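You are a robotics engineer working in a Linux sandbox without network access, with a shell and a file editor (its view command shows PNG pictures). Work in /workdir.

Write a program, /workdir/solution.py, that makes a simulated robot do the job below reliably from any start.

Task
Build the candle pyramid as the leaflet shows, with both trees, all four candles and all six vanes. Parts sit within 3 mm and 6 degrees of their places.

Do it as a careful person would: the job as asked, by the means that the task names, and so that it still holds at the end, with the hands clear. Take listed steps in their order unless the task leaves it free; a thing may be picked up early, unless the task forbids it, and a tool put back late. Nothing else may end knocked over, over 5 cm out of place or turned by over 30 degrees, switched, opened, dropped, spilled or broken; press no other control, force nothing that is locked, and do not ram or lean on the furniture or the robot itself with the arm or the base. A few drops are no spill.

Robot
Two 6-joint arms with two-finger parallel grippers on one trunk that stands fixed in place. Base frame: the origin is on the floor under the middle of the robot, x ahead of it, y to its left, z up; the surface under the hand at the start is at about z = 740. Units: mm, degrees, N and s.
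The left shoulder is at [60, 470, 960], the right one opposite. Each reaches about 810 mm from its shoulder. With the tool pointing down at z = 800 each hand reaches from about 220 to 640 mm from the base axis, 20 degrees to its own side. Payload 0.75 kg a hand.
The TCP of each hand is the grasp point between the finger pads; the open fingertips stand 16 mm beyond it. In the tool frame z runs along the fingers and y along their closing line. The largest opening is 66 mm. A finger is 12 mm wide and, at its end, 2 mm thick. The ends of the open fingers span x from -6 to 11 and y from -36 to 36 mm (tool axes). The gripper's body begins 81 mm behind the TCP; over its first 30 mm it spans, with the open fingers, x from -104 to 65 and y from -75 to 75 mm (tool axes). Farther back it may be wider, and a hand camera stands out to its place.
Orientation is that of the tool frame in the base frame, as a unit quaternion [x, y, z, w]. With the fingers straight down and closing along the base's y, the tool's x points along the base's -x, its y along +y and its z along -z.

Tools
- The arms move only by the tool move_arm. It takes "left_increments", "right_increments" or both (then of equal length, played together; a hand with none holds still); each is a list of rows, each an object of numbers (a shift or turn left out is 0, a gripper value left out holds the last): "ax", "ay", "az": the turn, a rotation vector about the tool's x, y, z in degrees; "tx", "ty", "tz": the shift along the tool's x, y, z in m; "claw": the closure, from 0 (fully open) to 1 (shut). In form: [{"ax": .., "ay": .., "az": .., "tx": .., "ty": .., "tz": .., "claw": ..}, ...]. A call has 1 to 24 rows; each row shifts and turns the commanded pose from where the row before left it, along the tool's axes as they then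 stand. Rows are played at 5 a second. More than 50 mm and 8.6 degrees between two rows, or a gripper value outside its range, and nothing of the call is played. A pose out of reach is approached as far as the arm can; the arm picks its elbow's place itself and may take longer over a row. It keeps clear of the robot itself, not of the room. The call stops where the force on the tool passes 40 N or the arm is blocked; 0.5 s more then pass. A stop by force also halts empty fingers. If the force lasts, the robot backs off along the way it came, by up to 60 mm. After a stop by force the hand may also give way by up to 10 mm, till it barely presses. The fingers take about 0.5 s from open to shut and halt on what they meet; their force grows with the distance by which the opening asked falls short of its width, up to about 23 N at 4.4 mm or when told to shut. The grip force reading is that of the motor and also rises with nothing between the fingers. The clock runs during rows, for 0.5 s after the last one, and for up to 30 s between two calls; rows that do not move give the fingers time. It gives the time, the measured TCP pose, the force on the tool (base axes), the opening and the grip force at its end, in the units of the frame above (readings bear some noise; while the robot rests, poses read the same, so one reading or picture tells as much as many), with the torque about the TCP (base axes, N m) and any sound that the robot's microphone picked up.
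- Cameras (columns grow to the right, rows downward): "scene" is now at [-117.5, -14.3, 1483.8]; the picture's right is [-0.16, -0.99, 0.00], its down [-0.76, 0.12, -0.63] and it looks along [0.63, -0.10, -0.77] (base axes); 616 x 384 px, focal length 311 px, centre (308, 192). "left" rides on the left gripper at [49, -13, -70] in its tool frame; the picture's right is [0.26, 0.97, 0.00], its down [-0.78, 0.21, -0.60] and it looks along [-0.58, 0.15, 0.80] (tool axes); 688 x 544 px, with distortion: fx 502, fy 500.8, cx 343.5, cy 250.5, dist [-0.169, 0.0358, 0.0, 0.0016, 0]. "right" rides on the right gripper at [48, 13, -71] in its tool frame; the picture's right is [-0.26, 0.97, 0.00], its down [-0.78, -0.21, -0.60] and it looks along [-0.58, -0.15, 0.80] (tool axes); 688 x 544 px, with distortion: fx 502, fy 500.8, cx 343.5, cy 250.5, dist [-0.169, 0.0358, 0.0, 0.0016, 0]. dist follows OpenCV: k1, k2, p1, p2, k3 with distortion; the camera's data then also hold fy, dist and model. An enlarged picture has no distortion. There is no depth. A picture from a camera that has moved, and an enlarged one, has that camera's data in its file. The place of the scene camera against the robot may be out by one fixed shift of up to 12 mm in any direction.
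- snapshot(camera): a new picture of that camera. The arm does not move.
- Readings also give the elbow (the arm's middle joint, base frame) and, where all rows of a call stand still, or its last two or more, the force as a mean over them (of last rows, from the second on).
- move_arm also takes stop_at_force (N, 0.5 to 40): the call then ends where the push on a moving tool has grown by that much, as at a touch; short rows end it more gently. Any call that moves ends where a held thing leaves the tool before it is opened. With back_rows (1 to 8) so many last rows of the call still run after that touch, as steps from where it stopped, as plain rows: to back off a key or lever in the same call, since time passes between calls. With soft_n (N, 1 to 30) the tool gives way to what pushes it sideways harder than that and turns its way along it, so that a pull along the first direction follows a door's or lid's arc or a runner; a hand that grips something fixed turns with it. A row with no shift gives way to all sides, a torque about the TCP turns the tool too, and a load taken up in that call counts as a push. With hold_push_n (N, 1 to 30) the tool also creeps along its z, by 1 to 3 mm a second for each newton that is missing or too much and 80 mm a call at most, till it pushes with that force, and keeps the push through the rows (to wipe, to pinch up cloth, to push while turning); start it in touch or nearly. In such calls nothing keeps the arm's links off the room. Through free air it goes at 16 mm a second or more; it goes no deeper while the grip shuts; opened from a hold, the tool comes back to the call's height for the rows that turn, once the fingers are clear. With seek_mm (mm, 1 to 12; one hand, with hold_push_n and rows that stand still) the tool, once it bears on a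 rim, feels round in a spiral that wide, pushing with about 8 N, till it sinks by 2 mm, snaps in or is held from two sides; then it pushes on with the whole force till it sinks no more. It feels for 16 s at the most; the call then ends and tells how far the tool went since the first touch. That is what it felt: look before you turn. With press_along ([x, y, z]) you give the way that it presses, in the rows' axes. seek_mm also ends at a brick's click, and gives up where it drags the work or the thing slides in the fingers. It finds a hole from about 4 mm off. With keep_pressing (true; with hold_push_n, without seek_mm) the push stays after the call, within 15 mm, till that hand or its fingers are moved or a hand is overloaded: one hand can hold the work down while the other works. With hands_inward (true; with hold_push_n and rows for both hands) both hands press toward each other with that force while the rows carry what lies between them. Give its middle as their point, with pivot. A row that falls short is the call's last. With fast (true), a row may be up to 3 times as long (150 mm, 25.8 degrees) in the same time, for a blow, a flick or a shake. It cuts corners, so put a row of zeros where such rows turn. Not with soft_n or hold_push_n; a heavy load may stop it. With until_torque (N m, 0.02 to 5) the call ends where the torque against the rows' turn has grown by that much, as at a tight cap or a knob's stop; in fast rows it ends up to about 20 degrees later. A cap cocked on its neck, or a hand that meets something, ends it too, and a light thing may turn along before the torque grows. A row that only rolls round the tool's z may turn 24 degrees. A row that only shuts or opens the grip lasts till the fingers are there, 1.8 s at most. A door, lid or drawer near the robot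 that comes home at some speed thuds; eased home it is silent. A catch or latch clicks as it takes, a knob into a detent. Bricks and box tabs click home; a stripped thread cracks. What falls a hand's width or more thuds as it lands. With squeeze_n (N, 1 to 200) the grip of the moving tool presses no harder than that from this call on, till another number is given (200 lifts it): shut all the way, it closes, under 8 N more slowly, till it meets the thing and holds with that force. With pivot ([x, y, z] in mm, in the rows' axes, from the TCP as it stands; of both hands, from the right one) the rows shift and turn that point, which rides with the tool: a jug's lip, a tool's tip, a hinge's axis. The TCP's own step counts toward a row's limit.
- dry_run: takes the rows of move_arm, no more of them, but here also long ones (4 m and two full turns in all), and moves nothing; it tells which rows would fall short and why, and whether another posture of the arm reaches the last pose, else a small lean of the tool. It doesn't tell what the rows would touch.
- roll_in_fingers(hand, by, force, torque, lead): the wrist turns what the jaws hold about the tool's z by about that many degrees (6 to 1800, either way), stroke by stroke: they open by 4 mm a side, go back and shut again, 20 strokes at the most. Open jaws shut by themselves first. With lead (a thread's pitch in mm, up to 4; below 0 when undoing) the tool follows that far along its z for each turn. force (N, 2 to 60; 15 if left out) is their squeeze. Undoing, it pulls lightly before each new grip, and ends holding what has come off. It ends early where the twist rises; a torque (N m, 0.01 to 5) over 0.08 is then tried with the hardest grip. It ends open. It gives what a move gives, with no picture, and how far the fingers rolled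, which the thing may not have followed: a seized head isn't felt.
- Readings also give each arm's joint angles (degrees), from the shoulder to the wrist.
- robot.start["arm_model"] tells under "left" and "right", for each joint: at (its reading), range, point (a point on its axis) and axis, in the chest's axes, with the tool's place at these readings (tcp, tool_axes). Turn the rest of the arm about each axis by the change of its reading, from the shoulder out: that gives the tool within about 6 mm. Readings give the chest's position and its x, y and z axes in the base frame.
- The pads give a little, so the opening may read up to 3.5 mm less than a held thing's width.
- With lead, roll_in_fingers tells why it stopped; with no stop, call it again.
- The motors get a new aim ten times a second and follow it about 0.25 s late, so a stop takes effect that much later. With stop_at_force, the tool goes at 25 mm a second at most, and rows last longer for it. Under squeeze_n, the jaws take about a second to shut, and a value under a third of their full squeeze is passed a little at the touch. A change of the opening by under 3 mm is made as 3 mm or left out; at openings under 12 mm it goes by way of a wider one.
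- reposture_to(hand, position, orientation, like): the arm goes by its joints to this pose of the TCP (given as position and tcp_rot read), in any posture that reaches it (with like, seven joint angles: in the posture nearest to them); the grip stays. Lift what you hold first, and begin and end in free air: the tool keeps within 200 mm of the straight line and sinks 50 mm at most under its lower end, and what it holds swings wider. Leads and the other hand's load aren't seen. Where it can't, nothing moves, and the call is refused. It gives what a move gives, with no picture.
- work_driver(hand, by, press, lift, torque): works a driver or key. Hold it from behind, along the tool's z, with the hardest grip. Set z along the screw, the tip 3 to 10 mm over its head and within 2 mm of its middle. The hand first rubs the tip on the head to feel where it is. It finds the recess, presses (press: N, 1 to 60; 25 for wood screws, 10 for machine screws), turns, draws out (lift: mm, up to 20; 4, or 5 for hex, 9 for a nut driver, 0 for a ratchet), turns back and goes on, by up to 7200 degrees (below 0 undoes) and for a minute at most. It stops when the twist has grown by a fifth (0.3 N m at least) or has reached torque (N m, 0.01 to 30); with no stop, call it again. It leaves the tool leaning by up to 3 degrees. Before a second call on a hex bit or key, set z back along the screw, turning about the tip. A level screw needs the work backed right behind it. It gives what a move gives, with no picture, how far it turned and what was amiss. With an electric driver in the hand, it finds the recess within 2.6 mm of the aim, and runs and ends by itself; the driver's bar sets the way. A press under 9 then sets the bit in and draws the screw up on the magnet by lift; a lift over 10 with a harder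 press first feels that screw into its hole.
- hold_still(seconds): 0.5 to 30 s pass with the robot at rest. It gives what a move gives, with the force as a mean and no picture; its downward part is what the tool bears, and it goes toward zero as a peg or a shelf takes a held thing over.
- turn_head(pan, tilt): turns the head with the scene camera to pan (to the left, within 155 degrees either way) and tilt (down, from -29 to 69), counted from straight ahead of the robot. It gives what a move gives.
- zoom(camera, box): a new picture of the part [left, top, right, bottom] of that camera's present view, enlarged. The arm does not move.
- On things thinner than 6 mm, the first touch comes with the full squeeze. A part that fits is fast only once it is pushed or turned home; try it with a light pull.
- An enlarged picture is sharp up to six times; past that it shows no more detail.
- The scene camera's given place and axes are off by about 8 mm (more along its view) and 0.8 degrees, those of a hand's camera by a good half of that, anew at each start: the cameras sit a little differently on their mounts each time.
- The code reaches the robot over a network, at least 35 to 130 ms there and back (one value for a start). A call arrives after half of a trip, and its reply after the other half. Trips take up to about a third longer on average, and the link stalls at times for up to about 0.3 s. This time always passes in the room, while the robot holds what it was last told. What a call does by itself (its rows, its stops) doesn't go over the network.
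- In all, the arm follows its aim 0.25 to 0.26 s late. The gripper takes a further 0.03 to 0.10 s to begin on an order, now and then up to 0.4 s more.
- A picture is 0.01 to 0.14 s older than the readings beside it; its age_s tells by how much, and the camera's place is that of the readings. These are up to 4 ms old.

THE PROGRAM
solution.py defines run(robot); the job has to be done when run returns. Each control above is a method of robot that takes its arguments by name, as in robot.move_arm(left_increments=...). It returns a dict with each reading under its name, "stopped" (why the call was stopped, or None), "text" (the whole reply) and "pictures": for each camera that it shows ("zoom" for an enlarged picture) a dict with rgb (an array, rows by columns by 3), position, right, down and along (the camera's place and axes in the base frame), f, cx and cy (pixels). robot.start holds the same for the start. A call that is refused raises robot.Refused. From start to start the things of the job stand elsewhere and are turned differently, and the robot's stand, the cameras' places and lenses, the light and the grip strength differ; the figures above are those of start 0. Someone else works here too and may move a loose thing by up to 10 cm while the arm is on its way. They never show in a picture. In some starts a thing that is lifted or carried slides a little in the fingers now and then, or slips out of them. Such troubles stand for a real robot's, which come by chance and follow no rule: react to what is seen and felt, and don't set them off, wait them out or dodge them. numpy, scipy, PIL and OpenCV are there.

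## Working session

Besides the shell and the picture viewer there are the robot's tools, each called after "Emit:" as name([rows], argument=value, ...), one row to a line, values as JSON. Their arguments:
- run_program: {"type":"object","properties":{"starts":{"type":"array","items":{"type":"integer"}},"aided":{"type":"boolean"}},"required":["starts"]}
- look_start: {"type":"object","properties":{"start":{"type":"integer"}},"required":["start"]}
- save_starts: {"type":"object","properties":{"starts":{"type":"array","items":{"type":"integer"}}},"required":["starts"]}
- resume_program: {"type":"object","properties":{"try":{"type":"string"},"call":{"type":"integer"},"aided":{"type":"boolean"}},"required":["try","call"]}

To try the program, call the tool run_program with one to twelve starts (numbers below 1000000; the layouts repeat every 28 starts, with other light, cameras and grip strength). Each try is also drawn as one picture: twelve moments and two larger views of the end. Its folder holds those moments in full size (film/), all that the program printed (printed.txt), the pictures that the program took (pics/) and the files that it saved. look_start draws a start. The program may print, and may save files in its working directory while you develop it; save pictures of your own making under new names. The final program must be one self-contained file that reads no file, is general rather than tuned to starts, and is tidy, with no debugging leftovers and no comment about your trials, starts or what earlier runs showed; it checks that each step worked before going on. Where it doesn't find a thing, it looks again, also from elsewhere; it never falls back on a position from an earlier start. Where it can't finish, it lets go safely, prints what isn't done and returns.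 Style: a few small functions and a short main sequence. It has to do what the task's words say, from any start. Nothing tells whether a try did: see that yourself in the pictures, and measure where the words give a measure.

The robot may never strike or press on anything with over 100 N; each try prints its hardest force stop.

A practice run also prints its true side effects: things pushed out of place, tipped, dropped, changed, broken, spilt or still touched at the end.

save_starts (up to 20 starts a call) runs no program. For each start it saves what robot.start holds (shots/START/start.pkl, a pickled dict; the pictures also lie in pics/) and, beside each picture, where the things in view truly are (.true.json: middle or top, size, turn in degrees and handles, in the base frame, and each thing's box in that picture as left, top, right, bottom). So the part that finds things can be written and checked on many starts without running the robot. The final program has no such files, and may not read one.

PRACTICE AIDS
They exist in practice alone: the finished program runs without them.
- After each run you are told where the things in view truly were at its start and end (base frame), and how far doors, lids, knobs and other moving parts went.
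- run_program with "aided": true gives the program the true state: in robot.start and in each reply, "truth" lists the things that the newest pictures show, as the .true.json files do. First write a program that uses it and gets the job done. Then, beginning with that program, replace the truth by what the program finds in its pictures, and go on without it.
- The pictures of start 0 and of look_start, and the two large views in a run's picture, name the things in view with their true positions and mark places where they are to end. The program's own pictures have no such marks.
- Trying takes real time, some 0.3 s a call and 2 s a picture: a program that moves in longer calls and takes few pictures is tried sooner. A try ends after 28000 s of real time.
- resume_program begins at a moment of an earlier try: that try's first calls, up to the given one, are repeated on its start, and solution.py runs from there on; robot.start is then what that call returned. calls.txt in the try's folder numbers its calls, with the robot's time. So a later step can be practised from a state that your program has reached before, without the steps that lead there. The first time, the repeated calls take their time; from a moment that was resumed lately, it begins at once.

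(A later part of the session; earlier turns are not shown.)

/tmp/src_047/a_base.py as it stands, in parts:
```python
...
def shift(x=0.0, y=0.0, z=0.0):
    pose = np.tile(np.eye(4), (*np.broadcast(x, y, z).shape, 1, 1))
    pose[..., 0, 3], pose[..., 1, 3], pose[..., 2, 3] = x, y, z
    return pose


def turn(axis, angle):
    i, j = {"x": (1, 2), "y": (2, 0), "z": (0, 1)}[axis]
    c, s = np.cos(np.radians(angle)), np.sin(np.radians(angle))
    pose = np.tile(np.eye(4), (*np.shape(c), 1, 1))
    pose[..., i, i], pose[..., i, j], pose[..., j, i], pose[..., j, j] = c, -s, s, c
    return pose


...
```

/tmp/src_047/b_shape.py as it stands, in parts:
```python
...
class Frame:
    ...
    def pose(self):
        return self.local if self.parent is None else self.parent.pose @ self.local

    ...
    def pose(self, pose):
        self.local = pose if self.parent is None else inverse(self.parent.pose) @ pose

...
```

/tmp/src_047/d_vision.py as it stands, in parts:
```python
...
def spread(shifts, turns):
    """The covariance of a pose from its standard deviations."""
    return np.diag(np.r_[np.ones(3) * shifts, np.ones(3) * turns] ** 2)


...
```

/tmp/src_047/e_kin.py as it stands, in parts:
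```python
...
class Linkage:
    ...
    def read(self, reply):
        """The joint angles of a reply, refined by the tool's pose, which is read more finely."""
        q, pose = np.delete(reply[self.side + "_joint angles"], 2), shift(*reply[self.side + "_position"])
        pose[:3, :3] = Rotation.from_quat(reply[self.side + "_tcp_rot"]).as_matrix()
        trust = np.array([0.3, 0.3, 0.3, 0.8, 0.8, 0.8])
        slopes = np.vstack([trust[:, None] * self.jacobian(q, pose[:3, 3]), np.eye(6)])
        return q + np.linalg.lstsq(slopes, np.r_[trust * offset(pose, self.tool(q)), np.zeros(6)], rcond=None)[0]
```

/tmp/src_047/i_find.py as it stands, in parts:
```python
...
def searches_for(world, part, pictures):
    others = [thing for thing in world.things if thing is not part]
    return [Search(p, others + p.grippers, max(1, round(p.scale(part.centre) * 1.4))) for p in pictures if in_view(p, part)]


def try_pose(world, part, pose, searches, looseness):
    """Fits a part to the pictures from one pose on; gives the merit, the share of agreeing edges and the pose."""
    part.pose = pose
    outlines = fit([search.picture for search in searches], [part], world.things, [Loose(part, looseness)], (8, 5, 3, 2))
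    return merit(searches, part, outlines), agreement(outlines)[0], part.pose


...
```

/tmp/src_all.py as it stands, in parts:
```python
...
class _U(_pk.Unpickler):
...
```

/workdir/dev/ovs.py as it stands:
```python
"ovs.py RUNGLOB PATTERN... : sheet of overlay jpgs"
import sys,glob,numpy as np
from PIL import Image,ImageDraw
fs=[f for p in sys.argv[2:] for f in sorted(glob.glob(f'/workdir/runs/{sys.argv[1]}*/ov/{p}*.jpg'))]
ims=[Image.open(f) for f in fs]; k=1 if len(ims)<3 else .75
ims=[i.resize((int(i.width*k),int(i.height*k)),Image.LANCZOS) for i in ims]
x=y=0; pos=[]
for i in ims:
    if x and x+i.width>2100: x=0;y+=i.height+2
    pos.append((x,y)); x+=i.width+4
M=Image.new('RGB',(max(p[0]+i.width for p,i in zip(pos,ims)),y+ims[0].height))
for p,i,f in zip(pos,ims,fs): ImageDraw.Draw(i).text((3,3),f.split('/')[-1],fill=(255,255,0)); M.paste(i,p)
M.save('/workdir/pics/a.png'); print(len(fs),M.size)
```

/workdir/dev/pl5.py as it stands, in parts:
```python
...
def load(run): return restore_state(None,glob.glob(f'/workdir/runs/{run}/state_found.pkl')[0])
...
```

View /workdir/pics/a.png

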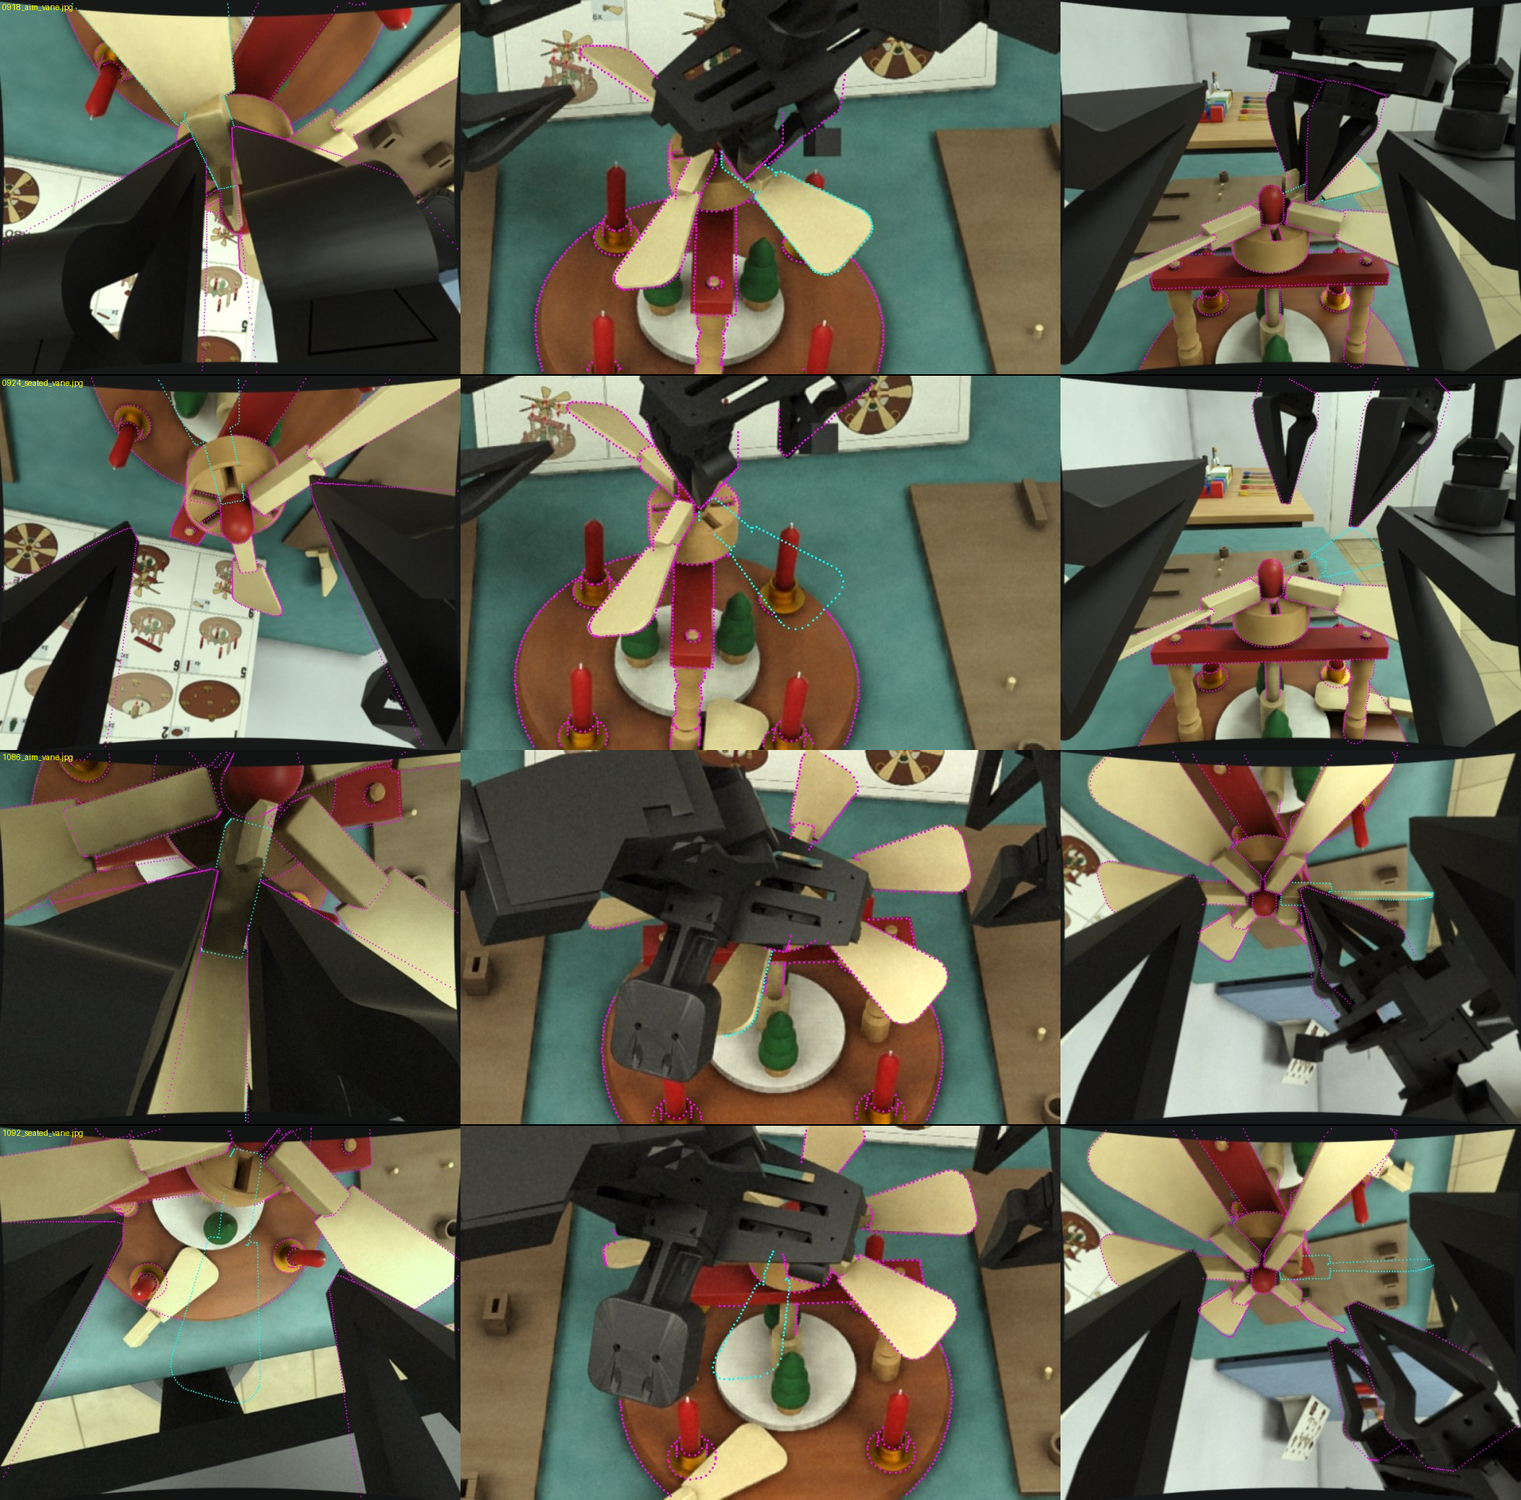

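```bash
cd /workdir; cat src/i_find.py; sed -n 262,365p src/d_vision.py; awk '/vane try 1 call 856/{p=1} p' runs/047_start162/out.txt | grep "pick\|standoff\|in hand sh" | head -4; grep "identify vane" runs/047_start162/out.txt | head -9;  awk '/vane try 3 call 1041/{p=1} p' runs/042_start143/out.txt | grep "identify\|pick\|standoff\|in hand sh" | head -6
```

```text
# ---------------------------------------------------------------- finding loose parts

COUNTS = {name: len(seats) for name, (_, seats, _) in STEPS.items()}
# For each part: its telling material, the size of that patch, and the least area in mm2 that it must explain.
LOOKS = {"turntable": (WHITE, 25, 1500), "hub": (WOOD, 14, 700), "beam": (RED, 12, 900), "tree": (GREEN, 8, 200),
         "vane": (PALE, 12, 450), "candle": (RED, 7, 150), "post": (WOOD, 9, 400), "shaft": (PALE, 7, 300)}
# Turns of a part that change its silhouette only a little.
LOOKALIKES = {"turntable": turn("z", np.arange(12, 180, 12)), "hub": turn("z", np.arange(10, 60, 10)),
              "beam": shift(z=6) @ turn("x", [-40, -20, 20, 40]) @ shift(z=-6),
              "vane": shift(z=6.6) @ turn("x", [-30, 30, 180]) @ shift(z=-6.6)}


def attitudes(name):
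    """Turns that cover the ways in which a part may stand or lie."""
    if name == "vane":
        return chain(turn("z", np.arange(0, 360, 12)), turn("y", [-22, 0, 22]), turn("x", np.arange(13, 360, 30)))
    if name == "beam":
        return chain(turn("z", np.arange(0, 180, 5)), turn("x", [0, 45, 90, 135]))
    return np.r_[turn("y", [0, 180]), chain(turn("z", np.arange(0, 360, 12)), turn("y", [15, 50, 90, 115]))]


def guesses(search, body, seeds, count):
    """Likely poses of a body near some seeds, with the area that each explains."""
    axes = "xyz" if body.name in ("vane", "beam") else "xy"
    return [search.polish(body, pose, axes) for seed in seeds
            for _, pose in search.poses(body, attitudes(body.name), seed, 0.7 * body.radius, count)]


def find_parts(world, picture, name, count):
    """Adds up to so many parts of a kind to the world, where the picture shows something unexplained."""
    if not count:
        return []
    material, size, least = LOOKS[name]
    search, body = Search(picture, world.things + picture.grippers, 2, world.top), Body(name, SHAPES[name], np.eye(4))
    found, poses = [], []
    for _ in range(2):
        if len(found) < count:
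            poses += [pose for _, pose in guesses(search, body, search.seeds(material, size, count - len(found) + 3), 2)]
        while poses and len(found) < count:
            area, pose = best(search.match(body, pose, 4) for pose in poses)
            if area < least:
                break
            found.append(world.add(name, pose))
            search.explain(found[-1])
            print(f"   found {name} area {area:.0f} at {found[-1].centre.round()} tilt {angle_between(pose[:3, 2], UP):.0f}")  #D
    return found


def triangulate(searches, body, pose, reach):
    """The pose shifted to where the sight lines of its best matches in several pictures meet."""
    centre = carry(pose, body.middle)
    normal, push = 0.01 * np.eye(3), np.zeros(3)
    for search in searches:
        area, matched = search.match(body, pose, reach)
        if area > LOOKS[body.name][2] / 3:
            there = carry(matched, body.middle)
            sight = unit(there - search.picture.camera.position)
            across = np.eye(3) - np.outer(sight, sight)
            normal, push = normal + across, push + across @ (there - centre)
    return shift(*np.linalg.solve(normal, push)) @ pose


def merit(searches, body, outlines):
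    """How well a body explains the pictures, by the area that it covers and the edges that it follows."""
    total = sum(search.match(body, body.pose, 0)[0] for search in searches) / 8
    for outline in outlines:
        share, hits = agreement([outline])
        total += outline.spacing * (hits - 0.5 * (hits / share - hits if hits else np.sum(~outline.hidden)))
    return total


def searches_for(world, part, pictures):
    others = [thing for thing in world.things if thing is not part]
    return [Search(p, others + p.grippers, max(1, round(p.scale(part.centre) * 1.4))) for p in pictures if in_view(p, part)]


def try_pose(world, part, pose, searches, looseness):
    """Fits a part to the pictures from one pose on; gives the merit, the share of agreeing edges and the pose."""
    part.pose = pose
    outlines = fit([search.picture for search in searches], [part], world.things, [Loose(part, looseness)], (8, 5, 3, 2))
    return merit(searches, part, outlines), agreement(outlines)[0], part.pose


def identify(world, part, pictures):
    """Finds the pose of a part that lies about where it was thought to, whichever way up; gives how sure that is."""
    searches, poses = searches_for(world, part, pictures), [part.pose]
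    for search in searches:
        eye = search.picture.camera.position
        ray = unit(part.centre - eye)[None]
        poses += [pose for _, pose in guesses(search, part, eye + ray * cast(search.grounds, eye, ray)[0], 4)]
    poses = [triangulate(searches, part, triangulate(searches, part, pose, 25), 8) for pose in poses]
    tried = [try_pose(world, part, pose, searches, spread(8, 12)) for pose in poses]
    tried += [try_pose(world, part, best(tried)[2] @ twist, searches, spread(8, 12)) for twist in LOOKALIKES.get(part.name, ())]
    score, share, part.pose = best(tried)
    rival = max((other for other, _, pose in tried if apart(part, pose, part.pose) > 12), default=0)
    print(f"   identify {part.name} share {share:.2f} merit {score:.0f}/{rival:.0f} at {part.centre.round(1)} tilt {angle_between(part.pose[:3, 2], UP):.0f}")  #D
    return share * (0.8 if rival > 0.93 * score else 1)
# ---------------------------------------------------------------- searching

def silhouette(picture, solids, pose, shrink):
    """The polygon and material of each solid in a shrunken picture, the farthest first."""
    found = []
    for solid in (solid for solid in solids if solid.material != HOLE):
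        points = carry(pose, solid.corners)
        pixels = np.clip((picture.project(points) + 0.5) / shrink - 0.5, -4000, 4000)
        found.append((np.linalg.norm(points.mean(0) - picture.camera.position) - points[:, 2].max(),
                      cv2.convexHull(pixels.astype(np.float32))[:, 0], solid.material))
    return [(polygon, material) for _, polygon, material in sorted(found, key=lambda entry: -entry[0])]


def paint(canvas, polygons, origin=0):
    for polygon, material in polygons:
        cv2.fillConvexPoly(canvas, np.rint((polygon - origin) * 8).astype(np.int32), material + 1, shift=3)
    return canvas


class Search:
    """Finds bodies in a picture by how well their silhouettes cover colour that nothing known explains."""

    def __init__(self, picture, scene, shrink, region=None):
        self.picture, self.shrink = picture, shrink
        self.grounds = [body for body in scene if body.solids[0].material in (BOARD, BASE)]
        width, height = picture.size // shrink
        rgb = cv2.resize(picture.rgb[:height * shrink, :width * shrink], (width, height), interpolation=cv2.INTER_AREA)
        chances = CHANCES[colour_index(rgb)]
        self.evidence = (2 * chances - 1) * (1 - 0.7 * chances[..., ROBOT, None])
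        if region is not None:
            pixels = shrink * (np.indices((width, height)).T[::4, ::4] + 2)
            inside = (inset(region, picture.on_level(pixels, TABLE)) > 0) & (picture.rays(pixels)[..., 2] < 0)
            self.evidence *= inside.repeat(4, 0).repeat(4, 1)[:height, :width, None]
        for body in scene:
            self.explain(body)

    def explain(self, body):
        """Takes the weight off the pixels that a known body covers, unless things may lie on it there."""
        solids = [solid for solid in body.solids if solid.material not in (BOARD, BASE)]
        if in_view(self.picture, body):
            polygons = silhouette(self.picture, solids, body.pose, self.shrink)
            covered = cv2.dilate(paint(np.zeros(self.evidence.shape[:2], np.uint8), polygons), np.ones((3, 3))) > 0
            self.evidence[covered] = np.minimum(self.evidence[covered], 0) * 0.3

    def seeds(self, material, size, count):
        """Points on the table, or on what stands there, around which there is much of a material."""
        sigma = size * self.picture.f / self.shrink / (1.3 * (self.picture.camera.position[2] - TABLE))
        mass = cv2.GaussianBlur(np.maximum(self.evidence[..., material], 0), (0, 0), sigma)
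        peaks = (mass >= cv2.dilate(mass, np.ones((int(sigma) * 2 + 1,) * 2))) & (mass > 0.08)
        pixels = np.argwhere(peaks)[np.argsort(-mass[peaks])[:count], ::-1] * self.shrink + self.shrink / 2
        eye, rays = self.picture.camera.position, self.picture.rays(pixels.reshape(-1, 2))
        return eye + rays * cast(self.grounds, eye, rays)[0][:, None]

    def match(self, body, pose, reach):
        """The area that the body explains when slid level by up to reach to its best place, and its pose there."""
        centre = carry(pose, body.middle)
        polygons, scale = silhouette(self.picture, body.solids, pose, self.shrink), self.picture.scale(centre) / self.shrink
        corners, span = np.vstack([polygon for polygon, _ in polygons]), int(np.ceil(reach * scale))
        low, high = np.floor(corners.min(0)).astype(int), np.ceil(corners.max(0)).astype(int) + 1
        if (high - low).max() > 700:
            return 0.0, pose
        labels, score = paint(np.zeros((high - low)[::-1], np.uint8), polygons, low), 0.0
        for material in {material for _, material in polygons}:
            window = cut_out(self.evidence[..., material], low - span, high + span)
            score = score + cv2.matchTemplate(window, np.float32(labels == material + 1), cv2.TM_CCORR)
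        v, u = np.unravel_index(score.argmax(), score.shape)
        moved = self.picture.on_level(self.picture.project(centre) + self.shrink * (np.array([u, v]) - span), centre[2])
        return score[v, u] / scale ** 2, shift(*(moved - centre)) @ pose

    def polish(self, body, pose, axes):
        """Turns a pose step by step about some of the body's axes, while the match gets better."""
        found, middle = self.match(body, pose, 6), shift(*body.middle)
        for step in (10, 5, 5, 2.5):
            for axis, way in itertools.product(axes, (step, -step)):
                found = best([found, self.match(body, found[1] @ middle @ turn(axis, way) @ inverse(middle), 5)])
        return found

    def poses(self, body, turns, seed, reach, count):
        """The best poses that differ clearly, out of some turns of a body that rests near a seed."""
        tried = []
        for pose in turns:
            centre = carry(pose, body.middle)
            level = seed[2] + centre[2] - carry(pose, body.corners)[:, 2].min()
            there = self.picture.on_level(self.picture.project(seed), level)
            tried.append(self.match(body, shift(*(there - centre)) @ pose, reach))
        kept = []
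        for score, pose in sorted(tried, key=lambda entry: -entry[0]):
            if len(kept) < count and all(apart(body, pose, other) > 14 for _, other in kept):
                kept.append(self.match(body, self.match(body, pose, reach)[1], reach / 3))
        return kept


def cut_out(image, low, high):
    """A window of an image, with a slight doubt where it reaches beyond."""
    window = np.full((high - low)[::-1], -0.1, np.float32)
    a, b = np.clip([low, high], 0, image.shape[::-1])
    if (b > a).all():
        window[a[1] - low[1]:b[1] - low[1], a[0] - low[0]:b[0] - low[0]] = image[a[1]:b[1], a[0]:b[0]]
    return window


def apart(body, one, two):
    """How far the shape of a body at one pose lies from that at another."""
    return cKDTree(carry(two, body.corners)).query(carry(one, body.corners))[0].max()
  pick vane cost 5.1 left at [91.  8. 11.] lean 56 width 2.7 open 19 skew 0
   standoff share 0.97 moved [-0.2  0.2 -0.2  0.   0.2  0.1]
   in hand share 0.72 moved [-0.6  0.4  1.   0.3  1.   0.2] opening 2.0
   in hand share 0.83 moved [-0.1 -0.2 -1.6  0.   0.  -0.2] opening 2.0
   identify vane share 0.95 merit 1253/981 at [467.4 397.9 752.5] tilt 75
   identify vane share 0.99 merit 1239/966 at [367.7 346.5 745.6] tilt 40
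   identify vane share 0.96 merit 1228/1025 at [721.  180.4 753.6] tilt 76
   identify vane share 0.75 merit 569/388 at [687.5 354.5 752.9] tilt 104
   identify vane share 0.90 merit 1031/879 at [439.2 228.4 759. ] tilt 10
   identify vane share 0.88 merit 926/769 at [596.7 287.2 753.2] tilt 34
   identify vane share 0.87 merit 994/770 at [416.7 -92.4 759. ] tilt 15
   identify vane share 0.78 merit 770/739 at [679.7 225.8 759.4] tilt 163
   identify vane share 0.83 merit 1308/1291 at [681.3 222.4 746.3] tilt 17
   identify vane share 0.93 merit 1031/990 at [560.7 131.1 742.2] tilt 26
  pick vane cost 3.4 left at [22.  0. 19.] lean 38 width 11.8 open 20 skew 0
   standoff share 0.88 moved [ 0.2  0.  -0.2  0.  -0.5  0.1]
   in hand share 0.64 moved [-0.4  0.3 -1.7  0.7  0.8  0.2] opening 10.9
   in hand share 0.78 moved [-0.5  0.4 -0.5  1.8  0.4  0.3] opening 10.9
   in hand share 0.80 moved [-0.2 -0.   0.3 -1.   0.4 -0.4] opening 10.9
```

```bash
cd /workdir/dev; cat > flip.py <<'E'
exec(open('of.py').read())
FLIP=shift(z=6.6)@turn('x',180)@shift(z=-6.6)
for pat in sys.argv[1:]:
  run,a,b=pat.split(':')
  for f in sorted(glob.glob(f'/workdir/runs/{run}*/ov/*_vane.pkl')):
    n=f.split('/')[-1]
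    if not int(a)<=int(n[:4])<=int(b) or not ('grip' in n or 'standoff' in n or 'meeting' in n): continue
    w,pics,part=_U(open(f,'rb')).load(); pose=part.pose
    if 'standoff' in n: pics=part.views+pics
    t=time.time(); S=searches_for(w,part,pics)
    r=[try_pose(w,part,p,S,spread(1.5,2)) for p in (pose,pose@FLIP)]
    print(f.split('/')[-3][-8:],n[:10],len(pics),f"{r[0][0]:.0f} {r[1][0]:.0f} d {r[1][0]-r[0][0]:.0f} share {r[0][1]:.2f} {r[1][1]:.2f} {time.time()-t:.1f}s",flush=True)
E
python flip.py 047_start162:857:1000 042_start143:1042:1190; python ovs.py 047_start162 0862_ 0873_; cp ../pics/a.png ../pics/b.png; ls ../runs/042_start143/ov | grep jpg | awk -F_ '$1>=1040 && $1<=1062' | tr '\n' ' '
```

```text
start162 0862_stand 3 641 794 d 153 share 0.81 0.93 0.2s
start162 0873_grip_ 2 385 497 d 113 share 0.72 0.88 0.1s
start162 0881_grip_ 3 421 474 d 53 share 0.83 0.83 0.2s
start162 0881_meeti 3 470 537 d 66 share 0.89 0.90 0.2s
start162 0892_grip_ 2 389 388 d -1 share 0.92 0.88 0.1s
start162 0900_grip_ 3 292 446 d 154 share 0.59 0.69 0.2s
start162 0918_grip_ 3 501 548 d 48 share 0.90 0.87 0.2s
start162 0943_stand 3 1599 1215 d -384 share 0.89 0.74 0.3s
start162 0956_grip_ 2 431 223 d -208 share 0.88 0.70 0.1s
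start162 0963_grip_ 3 574 327 d -247 share 0.84 0.67 0.2s
start162 0978_grip_ 3 325 203 d -123 share 0.81 0.64 0.2s
start143 1049_stand 3 1615 1557 d -58 share 0.91 0.90 0.2s
start143 1062_grip_ 2 96 145 d 48 share 0.61 0.79 0.1s
start143 1070_grip_ 3 343 401 d 58 share 0.78 0.83 0.3s
start143 1086_grip_ 3 219 226 d 7 share 0.79 0.74 0.3s
start143 1113_stand 3 1086 847 d -239 share 0.92 0.78 0.2s
start143 1125_grip_ 2 419 360 d -59 share 0.89 0.88 0.2s
start143 1133_grip_ 3 567 423 d -145 share 0.72 0.60 0.2s
start143 1133_meeti 3 675 520 d -156 share 0.83 0.70 0.2s
start143 1145_grip_ 2 273 201 d -71 share 0.78 0.63 0.1s
start143 1152_grip_ 3 165 133 d -32 share 0.77 0.66 0.2s
start143 1152_meeti 3 246 216 d -31 share 0.95 0.82 0.2s
start143 1165_grip_ 3 180 203 d 23 share 0.81 0.71 0.2s
start143 1173_grip_ 3 90 107 d 17 share 0.71 0.64 0.3s
start143 1187_grip_ 3 37 51 d 14 share 0.66 0.56 0.3s
2 (1956, 480)
1040_hooked.jpg 1045_locate_vane.jpg 1049_standoff_vane.jpg 1062_grip_vane.jpg 
```

View /workdir/pics/b.png

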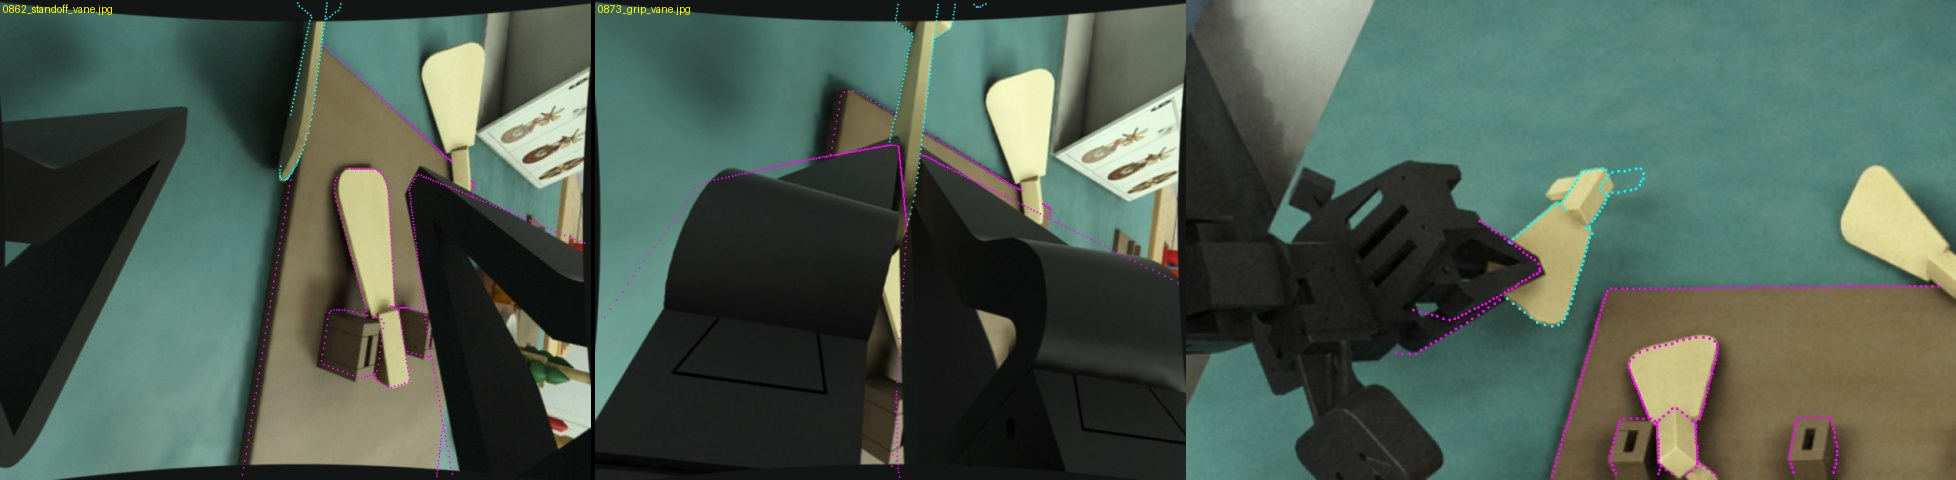

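```bash
cd /workdir/dev; (python flip.py 042_start14:0:3000 042_start15:0:3000 042_start16:0:3000 > /tmp/f1.txt &  python flip.py 047:0:3000 > /tmp/f2.txt; wait); wc -l /tmp/f?.txt; cat /tmp/f1.txt /tmp/f2.txt | awk '$7>10' | cut -c1-70
```

```text
  472 /tmp/f1.txt
  444 /tmp/f2.txt
  916 total
start141 1067_grip_ 2 -365 -225 d 140 share 0.93 0.69 0.1s
start141 1074_grip_ 3 -699 -568 d 131 share 0.84 0.65 0.4s
start141 1093_grip_ 3 -459 -252 d 207 share 0.85 0.74 0.4s
start141 1201_grip_ 3 11 42 d 31 share 0.73 0.64 0.4s
start142 1034_grip_ 3 464 486 d 22 share 0.91 0.77 0.4s
start142 1230_grip_ 3 -1101 -647 d 454 share 0.90 0.82 0.4s
start143 0763_grip_ 3 217 250 d 33 share 0.89 0.76 0.3s
start143 0784_grip_ 2 314 357 d 43 share 0.85 0.75 0.1s
start143 1062_grip_ 2 96 145 d 48 share 0.61 0.79 0.2s
start143 1070_grip_ 3 343 401 d 58 share 0.78 0.83 0.4s
start143 1165_grip_ 3 180 203 d 23 share 0.81 0.71 0.2s
start143 1173_grip_ 3 90 107 d 17 share 0.71 0.64 0.3s
start143 1187_grip_ 3 37 51 d 14 share 0.66 0.56 0.4s
start145 0834_grip_ 2 -70 -50 d 20 share 0.94 0.83 0.1s
start145 0860_grip_ 3 104 147 d 43 share 0.91 0.77 0.2s
start145 0996_grip_ 3 67 83 d 15 share 0.68 0.66 0.3s
start146 0867_grip_ 2 508 522 d 14 share 0.76 0.83 0.1s
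start152 0751_grip_ 2 -748 -516 d 232 share 0.74 0.61 0.1s
start152 0758_grip_ 3 -842 330 d 1172 share 0.79 0.59 0.3s
start152 0774_grip_ 3 -1090 -732 d 358 share 0.92 0.79 0.4s
start152 0940_meeti 3 488 500 d 12 share 0.80 0.77 0.2s
start152 0978_grip_ 3 216 235 d 19 share 0.66 0.59 0.3s
start152 1065_grip_ 2 -263 -250 d 12 share 0.88 0.65 0.1s
start152 1095_grip_ 3 -507 -266 d 241 share 0.83 0.76 0.3s
start152 1452_grip_ 2 -462 -393 d 69 share 0.93 0.63 0.1s
start152 1459_grip_ 3 -197 -89 d 108 share 0.82 0.64 0.3s
start152 1477_grip_ 3 -76 37 d 112 share 0.81 0.74 0.4s
start158 1420_grip_ 3 -117 -40 d 78 share 0.69 0.58 0.3s
start158 1435_grip_ 3 -32 153 d 185 share 0.62 0.67 0.4s
start159 1170_grip_ 3 456 476 d 20 share 0.78 0.83 0.2s
start159 1183_grip_ 3 501 527 d 26 share 0.69 0.62 0.2s
start159 1213_grip_ 3 117 191 d 74 share 0.64 0.64 0.4s
start159 1344_grip_ 3 276 287 d 11 share 0.79 0.69 0.3s
start163 1003_grip_ 2 -413 -297 d 117 share 0.80 0.56 0.2s
start163 1028_grip_ 3 -91 64 d 156 share 0.89 0.72 0.3s
start163 1434_grip_ 3 -57 -8 d 48 share 0.55 0.56 0.3s
start149 1147_grip_ 2 -909 -666 d 243 share 0.84 0.55 0.2s
start149 1156_grip_ 3 -672 -348 d 324 share 0.76 0.65 0.4s
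start149 1169_grip_ 3 -509 -207 d 302 share 0.78 0.70 0.4s
start150 1227_grip_ 2 -86 -66 d 20 share 0.92 0.64 0.2s
start150 1236_grip_ 3 188 207 d 18 share 0.69 0.63 0.4s
start150 1252_grip_ 3 340 363 d 23 share 0.85 0.76 0.5s
start153 1006_grip_ 3 111 139 d 28 share 0.79 0.69 0.3s
start153 1087_grip_ 3 99 170 d 71 share 0.84 0.78 0.4s
start153 1130_grip_ 2 -245 -179 d 66 share 0.86 0.72 0.2s
start153 1155_grip_ 3 108 180 d 71 share 0.85 0.79 0.5s
start157 0866_grip_ 2 37 143 d 106 share 0.79 0.71 0.1s
start157 0888_grip_ 3 -243 -125 d 118 share 0.87 0.75 0.3s
start161 0946_grip_ 3 108 133 d 25 share 0.69 0.58 0.3s
start161 0958_grip_ 3 235 317 d 82 share 0.82 0.79 0.3s
start161 1113_grip_ 3 301 330 d 30 share 0.60 0.61 0.4s
start162 0862_stand 3 641 794 d 153 share 0.81 0.93 0.2s
start162 0873_grip_ 2 385 497 d 113 share 0.72 0.88 0.1s
start162 0881_grip_ 3 421 474 d 53 share 0.83 0.83 0.2s
start162 0881_meeti 3 470 537 d 66 share 0.89 0.90 0.2s
start162 0900_grip_ 3 292 446 d 154 share 0.59 0.69 0.3s
start162 0918_grip_ 3 501 548 d 48 share 0.90 0.87 0.3s
```

```bash
cd /workdir; ls; cat build.sh; cat dev/cfg.txt; wc -l src/*; diff -r src /tmp/src_047 && echo same
```

```text
build.sh
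dev
pics
runs
shots
solution.py
src
start0
#!/bin/bash
# build.sh MODS [tail.py] : dev build; "build.sh final" : the deliverable
cd /workdir
if [ "$1" = final ]; then cat src/*.py | grep -v "#D$" > solution.py; else cat src/[$1]_*.py dev/rec.py $2 > solution.py; echo "run=recorded(run)" >> solution.py; fi
python -c "import ast;ast.parse(open('solution.py').read())" && wc -l solution.py
dict(until='none',more=1,nolag=1,nowedge=['042_start152'],states=[('042_start152','vane3'),('042_start158','vane5')])
   104 src/a_base.py
   217 src/b_shape.py
   102 src/c_parts.py
   365 src/d_vision.py
    54 src/e_kin.py
   257 src/f_arm.py
   122 src/g_route.py
   221 src/h_world.py
    99 src/i_find.py
   336 src/j_plan.py
   282 src/k_look.py
   242 src/l_hands.py
   203 src/m_main.py
  2604 total
same
```

```bash
cd /workdir; cat src/k_look.py
```

```text
# ---------------------------------------------------------------- looking closely

IN_FINGERS = spread([2.5, 0.5, 2.5], [1.2, 6, 1.2])
SLIPS = chain(shift(np.arange(-10, 11, 5)), shift(z=np.arange(-5, 21, 5)), turn("y", np.arange(-96, 97, 8)))
ROLLS = shift(z=6.6) @ turn("x", [-45, -33, -22, -11, 11, 22, 33, 45]) @ shift(z=-6.6)
ON_CARRIER = spread([1, 1, 0.2], [0.4, 0.4, 4])
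IN_SEAT = spread([1.5, 1.5, 3], [2, 2, 4])


def zoom_on(world, part):
    return world.scene_picture(part.centre, 3.2 * part.radius + 60)


def turn_to(world, point, distance, eyes=(), left_out=None, ahead=()):
    """Turns a free hand's camera to a point, from another side than some eyes; gives that arm, if any."""
    sides, options = np.array([world.head.position, *eyes]) - point, []
    busy = [body for arm in world.holders() for body in arm.stance.bodies] + list(ahead)
    for arm in (arm for arm in world.arms if arm.load is None):
        joints = viewpoints(arm, point, distance, world.fixed() + busy, 45 if busy else 30)
        places = (arm.true.tool(joints) @ arm.mount)[:, :3, 3]
        cost = awkwardness(joints) + np.abs(joints - arm.joints).mean(1) / 60 + np.linalg.norm(point - arm.true.shoulder[:3, 3]) / 150
        cost += 3 * screened(world.fixed(left_out) + busy, point, places)
        cost -= angle_between((places - point)[:, None], sides).min(1, initial=55) / 20
        options += [(cost.min(), arm, joints[cost.argmin()])] if len(cost) else []
    if not options:
        return None
    _, arm, joints = cheapest(options)
    if not busy:
        world.park(arm.other)
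    world.travel(arm, joints)
    arm.open_to(WIDEST)
    return arm


def look_at(world, point, distance, earlier=(), left_out=None):
    """A picture of a point by a free hand, from a side that the earlier pictures did not see; a list of one or none."""
    arm = turn_to(world, point, distance, [picture.camera.position for picture in earlier], left_out)
    return [world.hand_picture(arm)] if arm else []


def watch(world, arm, point, poses=()):
    """Brings the free hand's camera to bear on a point near the held part, clear of the holding hand's next poses."""
    ahead = [body for pose in poses for body in gripper_bodies(WIDEST, Frame(pose))]
    for distance in (220, 300):
        if turn_to(world, point, distance, [arm.stance.camera.position], arm.load, ahead):
            break


def locate(world, part):
    """Looks at a loose part from several sides till its pose is sure, and forgets it if it isn't there."""
    part.views = [zoom_on(world, part)]
    for _ in range(3):
        part.views += look_at(world, part.centre, 240, part.views, part)
        share = identify(world, part, part.views)
        show(world, "locate_" + part.name, part.views, part)  #D
        part.sure = share > 0.72
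        if part.sure or share < 0.25:
            break
    if share < 0.45:
        world.forget(part)


def make_sure(world, name):
    """Looks closely at the loose parts of a kind whose pose is in doubt; gives those that are left."""
    for part in world.loose(name):
        if not part.sure:
            locate(world, part)
    return world.loose(name)


def share_shown(world, pictures, bodies):
    """How much of some bodies' outlines the pictures show right where they are thought to be, and that many points."""
    outlines = [Outline(picture, body, world.things) for picture in pictures for body in bodies if in_view(picture, body)]
    for outline in outlines:
        outline.measure(3)
    return agreement(outlines)


def follow_fixture(world, picture, body):
    """Finds the base or a board again if it was moved, with all that it carries."""
    riders = world.riders(body)
    if share_shown(world, [picture], riders)[0] < 0.4:
        search = Search(picture, world.fixed(*riders)[:-1], 3, world.top)
        tried = [(share_shown(world, [picture], riders)[1] * 1.3, body.pose)]
        for _, body.pose in search.poses(body, body.pose @ turn("z", np.arange(-40, 41, 4)), body.position, 150, 3):
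            tried.append((agreement(fit([picture], riders, world.things, [Loose(body, FLAT)], (14, 8, 4, 2)))[1], body.pose))
        print(f"   fixture {body.name} {[round(t[0]) for t in tried]} moved {offset(best(tried)[1], tried[0][1]).round(1)}")  #D
        body.pose = best(tried)[1]


def share_at_rest(world, board):
    """Follows a board that may have slid by a few mm; gives the share of its outline that is seen flat on the table."""
    pictures, home = [world.scene_picture(board.centre, 2 * board.radius)], board.pose
    share = agreement(fit(pictures, [board], world.things, [Loose(board, FLAT / 6)], (7, 4, 2)))[0]
    print(f"   loose board share {share:.2f} moved {offset(board.pose, home).round(1)}")  #D
    show(world, "board", pictures, board)  #D
    if share < 0.8:
        board.pose = home
    return share


def follow_rotor(world, hub):
    """Finds how far the seated hub has spun, and which of its slots hold vanes."""
    pictures, home = [world.scene_picture(hub.centre, 320)], hub.pose
    for vane in world.riders(hub) + world.loose("vane"):
        if vane.name == "vane" and vane.centre[2] > hub.position[2]:
            world.forget(vane)
    vanes = [world.add("vane", slot, hub) for slot in SLOTS]
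    follow_spin(world, hub, pictures)
    for vane, slot in zip(vanes, SLOTS):
        vane.seat = Frame(slot, hub)
        if agreement(fit(pictures, [vane], world.things, [Loose(vane, IN_SEAT)], (9, 5, 3, 2)))[0] < 0.55:
            world.forget(vane)
    print(f"   rotor holds {len(world.riders(hub)) - 1}")  #D
    if world.riders(hub) == [hub]:
        hub.pose = home


def take_stock(world):
    """Looks the table over: follows the fixtures, forgets parts that are gone and finds those that are missing."""
    for arm in world.arms:
        world.park(arm)
    picture = world.survey()
    for body in world.all("base", "rack", "tray"):
        follow_fixture(world, picture, body)
    for hub in (hub for hub in world.all("hub") if hub.seat is not None):
        follow_rotor(world, hub)
    for part in world.loose(*STEPS):
        area = Search(picture, world.fixed(part)[:-1], 2).match(part, part.pose, 2)[0]
        share = share_shown(world, [picture], [part])[0]
        print(f"   stock {part.name} area {area:.0f} share {share:.2f} at {part.centre.round()}") if share < 0.4 and part.sure else 0  #D
        part.sure &= share > 0.2
        if area < LOOKS[part.name][2] / 2 and share < 0.4:
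            world.forget(part)
            print(f"   gone {part.name} {area:.0f} {share:.2f} at {part.centre.round()}")  #D
    for name in LOOKS:
        find_parts(world, picture, name, COUNTS[name] - len(world.all(name)))
    show(world, "stock", [picture])  #D


def hunt(world, name):
    """Searches the table with the hands' cameras for a part that the scene camera does not find."""
    spots = [np.array([x, y, TABLE]) for x in (320, 480, 640) for y in (-600, -400, -200, 0, 200, 400, 600)]
    for spot in sorted(spots, key=lambda spot: np.linalg.norm(spot - world.one("base").position)):
        for picture in look_at(world, spot, 330) if inset(world.top, spot) > 0 else ():
            if find_parts(world, picture, name, 1) and make_sure(world, name):
                return
    raise Trouble(f"no {name} is in sight")


def in_fingers(arm, looseness):
    """The covariance of the held part's pose: it may slide and swivel between the pads."""
    spin = lever(arm.load.position - arm.stance.position) @ block_diag(*[arm.pose[:3, :3]] * 2)
    return looseness ** 2 * spin @ IN_FINGERS @ spin.T


def check_grip(world, arm, pictures, looseness=1.0):
    """Measures how the part sits in the fingers, searching more widely if it has slid."""
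    part, before = arm.load, arm.load.local
    arm.check_load()
    share = agreement(fit(pictures, [part], world.things, [Loose(part, in_fingers(arm, looseness))], (16, 9, 5, 3)))[0]
    if share < 0.65:
        searches = searches_for(world, part, pictures)
        slid = sorted(arm.pose @ SLIPS @ before, key=lambda pose: -sum(search.match(part, pose, 0)[0] for search in searches))
        poses = [part.pose, arm.pose @ before, *slid[:5], *(arm.pose @ before @ ROLLS if part.name == "vane" else ())]
        tried = [try_pose(world, part, pose, searches, in_fingers(arm, 1)) for pose in poses]
        _, share, part.pose = best(tried[:2] + [entry for entry in tried if entry[1] > 0.5])
    print(f"   in hand share {share:.2f} moved {offset(part.local @ inverse(before), np.eye(4)).round(1)} opening {arm.opening}")  #D
    show(world, "grip_" + part.name, pictures, part)  #D
    if share < 0.4:
        part.local = before
        raise Trouble(f"the {part.name} is not in the hand as it should be")


def follow_spin(world, carrier, pictures):
    """Finds how far the turntable or the hub has spun, with the parts that it carries."""
    riders, home, tried = world.riders(carrier), carrier.pose, []
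    for angles in (range(-24, 25, 8), [*range(-176, -24, 8), *range(32, 180, 8)]) if carrier.name in SPINNING else ():
        for angle in angles:
            carrier.pose = home @ turn("z", angle)
            share, hits = agreement(fit(pictures, riders, world.things, [Loose(carrier, ON_CARRIER)], (12, 5)))
            tried.append((hits * (1 if abs(angle) < 30 else 0.8) - 2 * np.sqrt(abs(angle)), share, carrier.pose))
        _, share, carrier.pose = best(tried)
        print(f"   spin {carrier.name} share {share:.2f} by {offset(carrier.pose, home)[5]:.0f}") if share < 0.6 or abs(offset(carrier.pose, home)[5]) > 8 else 0  #D
        if share > 0.6:
            break


def close_views(world, arm, point):
    """Pictures of a point by a hand, the scene camera and the other hand if near, and the unknowns for their errors."""
    pictures = [world.hand_picture(arm), world.scene_picture(point, 230)]
    errors = [Drift(arm.stance, spread(0.8, 0.12)), Loose(pictures[1].camera, spread(0.01, 0.08))]
    x, y, z = carry(inverse(arm.other.stance.camera.pose), point)
    if 2.5 * np.hypot(x, y) < z < 380:
        return pictures + [world.hand_picture(arm.other)], errors + [Drift(arm.other.stance, spread(0.8, 0.12))]
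    return pictures, errors


def aim(world, arm, seat):
    """Measures the held part against the thing that carries its seat."""
    part, carrier = arm.load, seat.parent
    before, was = arm.load.local, seat.pose  #D
    pictures, errors = close_views(world, arm, (part.centre + seat.position) / 2)
    looseness = 0.35 if len(pictures) < 3 else 1.0
    check_grip(world, arm, pictures, looseness)
    follow_spin(world, carrier, pictures)
    unknowns = [Loose(part, in_fingers(arm, looseness)), Loose(carrier, ON_CARRIER), *errors]
    pyramid = world.riders(world.one("base"))
    outlines = fit(pictures, [part] + pyramid, world.things, unknowns, (12, 6, 3))
    share = min(agreement([outline for outline in outlines if outline.body.rides_on(body)])[0] for body in (pyramid[0], carrier))
    if share < 0.33:
        raise Trouble("the pyramid is not where it was")
    outlines = fit(pictures, [part, carrier] + world.all(*GUIDES.get(part.name, ())), world.things, unknowns, (3, 2))
    show(world, "aim_" + part.name, pictures, part)  #D
    print(f"   aim all {share:.2f} share {agreement(outlines, part)[0]:.2f} carrier {agreement(outlines, carrier)[0]:.2f} in hand {offset(part.local @ inverse(before), np.eye(4)).round(1)} seat {offset(seat.pose, was).round(1)} drift {arm.stance.drift.round(1)}")  #D


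def misfit(part, seat):
    """How far a part is off a seat, turned the best way round, as a share of what is allowed."""
    offs = np.array([offset(pose, seat.pose) for pose in part.pose @ Grips(part.name).symmetries])
    twists = np.abs(offs[:, 5]) / 9 * (part.name in ("beam", "vane"))
    return np.max([np.linalg.norm(offs[:, :3], axis=1) / 2.6, np.linalg.norm(offs[:, 3:5], axis=1) / 5.5, twists], 0).min()


def rise(part, seat):
    return carry(inverse(seat.pose), part.position)[2]


def has_entered(part, seat):
    """Whether a part has gone into the mouth of a seat."""
    relative = inverse(seat.pose) @ part.pose
    highest = np.max(carry(relative, part.corners)[:, 2] - part.corners[:, 2])
    return np.hypot(*relative[:2, 3]) < 2.8 and -3 < highest < STEPS[part.name][2] - 3 and relative[2, 2] > 0.975


def in_slot(part, seat):
    """Whether a part is a vane in its slot, from which it would lift the hub if it were drawn out."""
    return part.name == "vane" and has_entered(part, seat)


def sticks(part, seat):
    return in_slot(part, seat) and rise(part, seat) > 2


def sits(part, seat):
    """Whether a part is in a seat; it is noted as seated or as loose accordingly."""
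    part.seat = seat if in_slot(part, seat) or misfit(part, seat) < 1 else None
    part.ride_on(part.seat and seat.parent)
    return part.seat is seat


def measure_seated(world, arm, part, seat):
    """Measures a part that is in its seat or nearly so; gives the share of its outline that was seen."""
    pictures, errors = close_views(world, arm, part.centre)
    follow_spin(world, seat.parent, pictures)
    follow_spin(world, part, pictures)
    unknowns = [Loose(part, IN_SEAT), Loose(seat.parent, ON_CARRIER), *errors]
    share = agreement(fit(pictures, world.riders(world.one("base")), world.things, unknowns, (14, 7, 3, 2)), part)[0]
    show(world, "seated_" + part.name, pictures, part)  #D
    print(f"   after release share {share:.2f} off seat {offset(part.pose, seat.pose).round(1)}")  #D
    return share


def inspect(world):
    """Looks at the pyramid from several sides; gives the parts that are not clearly seen in their seats."""
    base, pictures, doubtful = world.one("base"), [], []
    for _ in range(3):
        pictures += look_at(world, base.position + 90 * UP, 330, pictures)
    errors = [Drift(picture.camera.parent, spread(0.8, 0.12)) for picture in pictures]
    pictures.append(world.scene_picture(base.position + 90 * UP, 380))
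    for name in SPINNING:
        follow_spin(world, world.one(name), pictures)
    fit(pictures, world.riders(base), world.things, [*errors, Loose(pictures[-1].camera, spread(0.01, 0.08))], (8, 4, 2))
    for part in world.all(*STEPS):
        share, hits = agreement(fit(pictures, [part], world.things, [Loose(part, IN_SEAT)], (6, 3, 2)))
        print(f"   inspect {part.name} share {share:.2f} hits {hits} off {offset(part.pose, part.seat.pose).round(1)}")  #D
        if share < 0.3 or misfit(part, part.seat) > 1 or sticks(part, part.seat):
            doubtful.append(part)
    show(world, "inspect", pictures)  #D
    return doubtful
```

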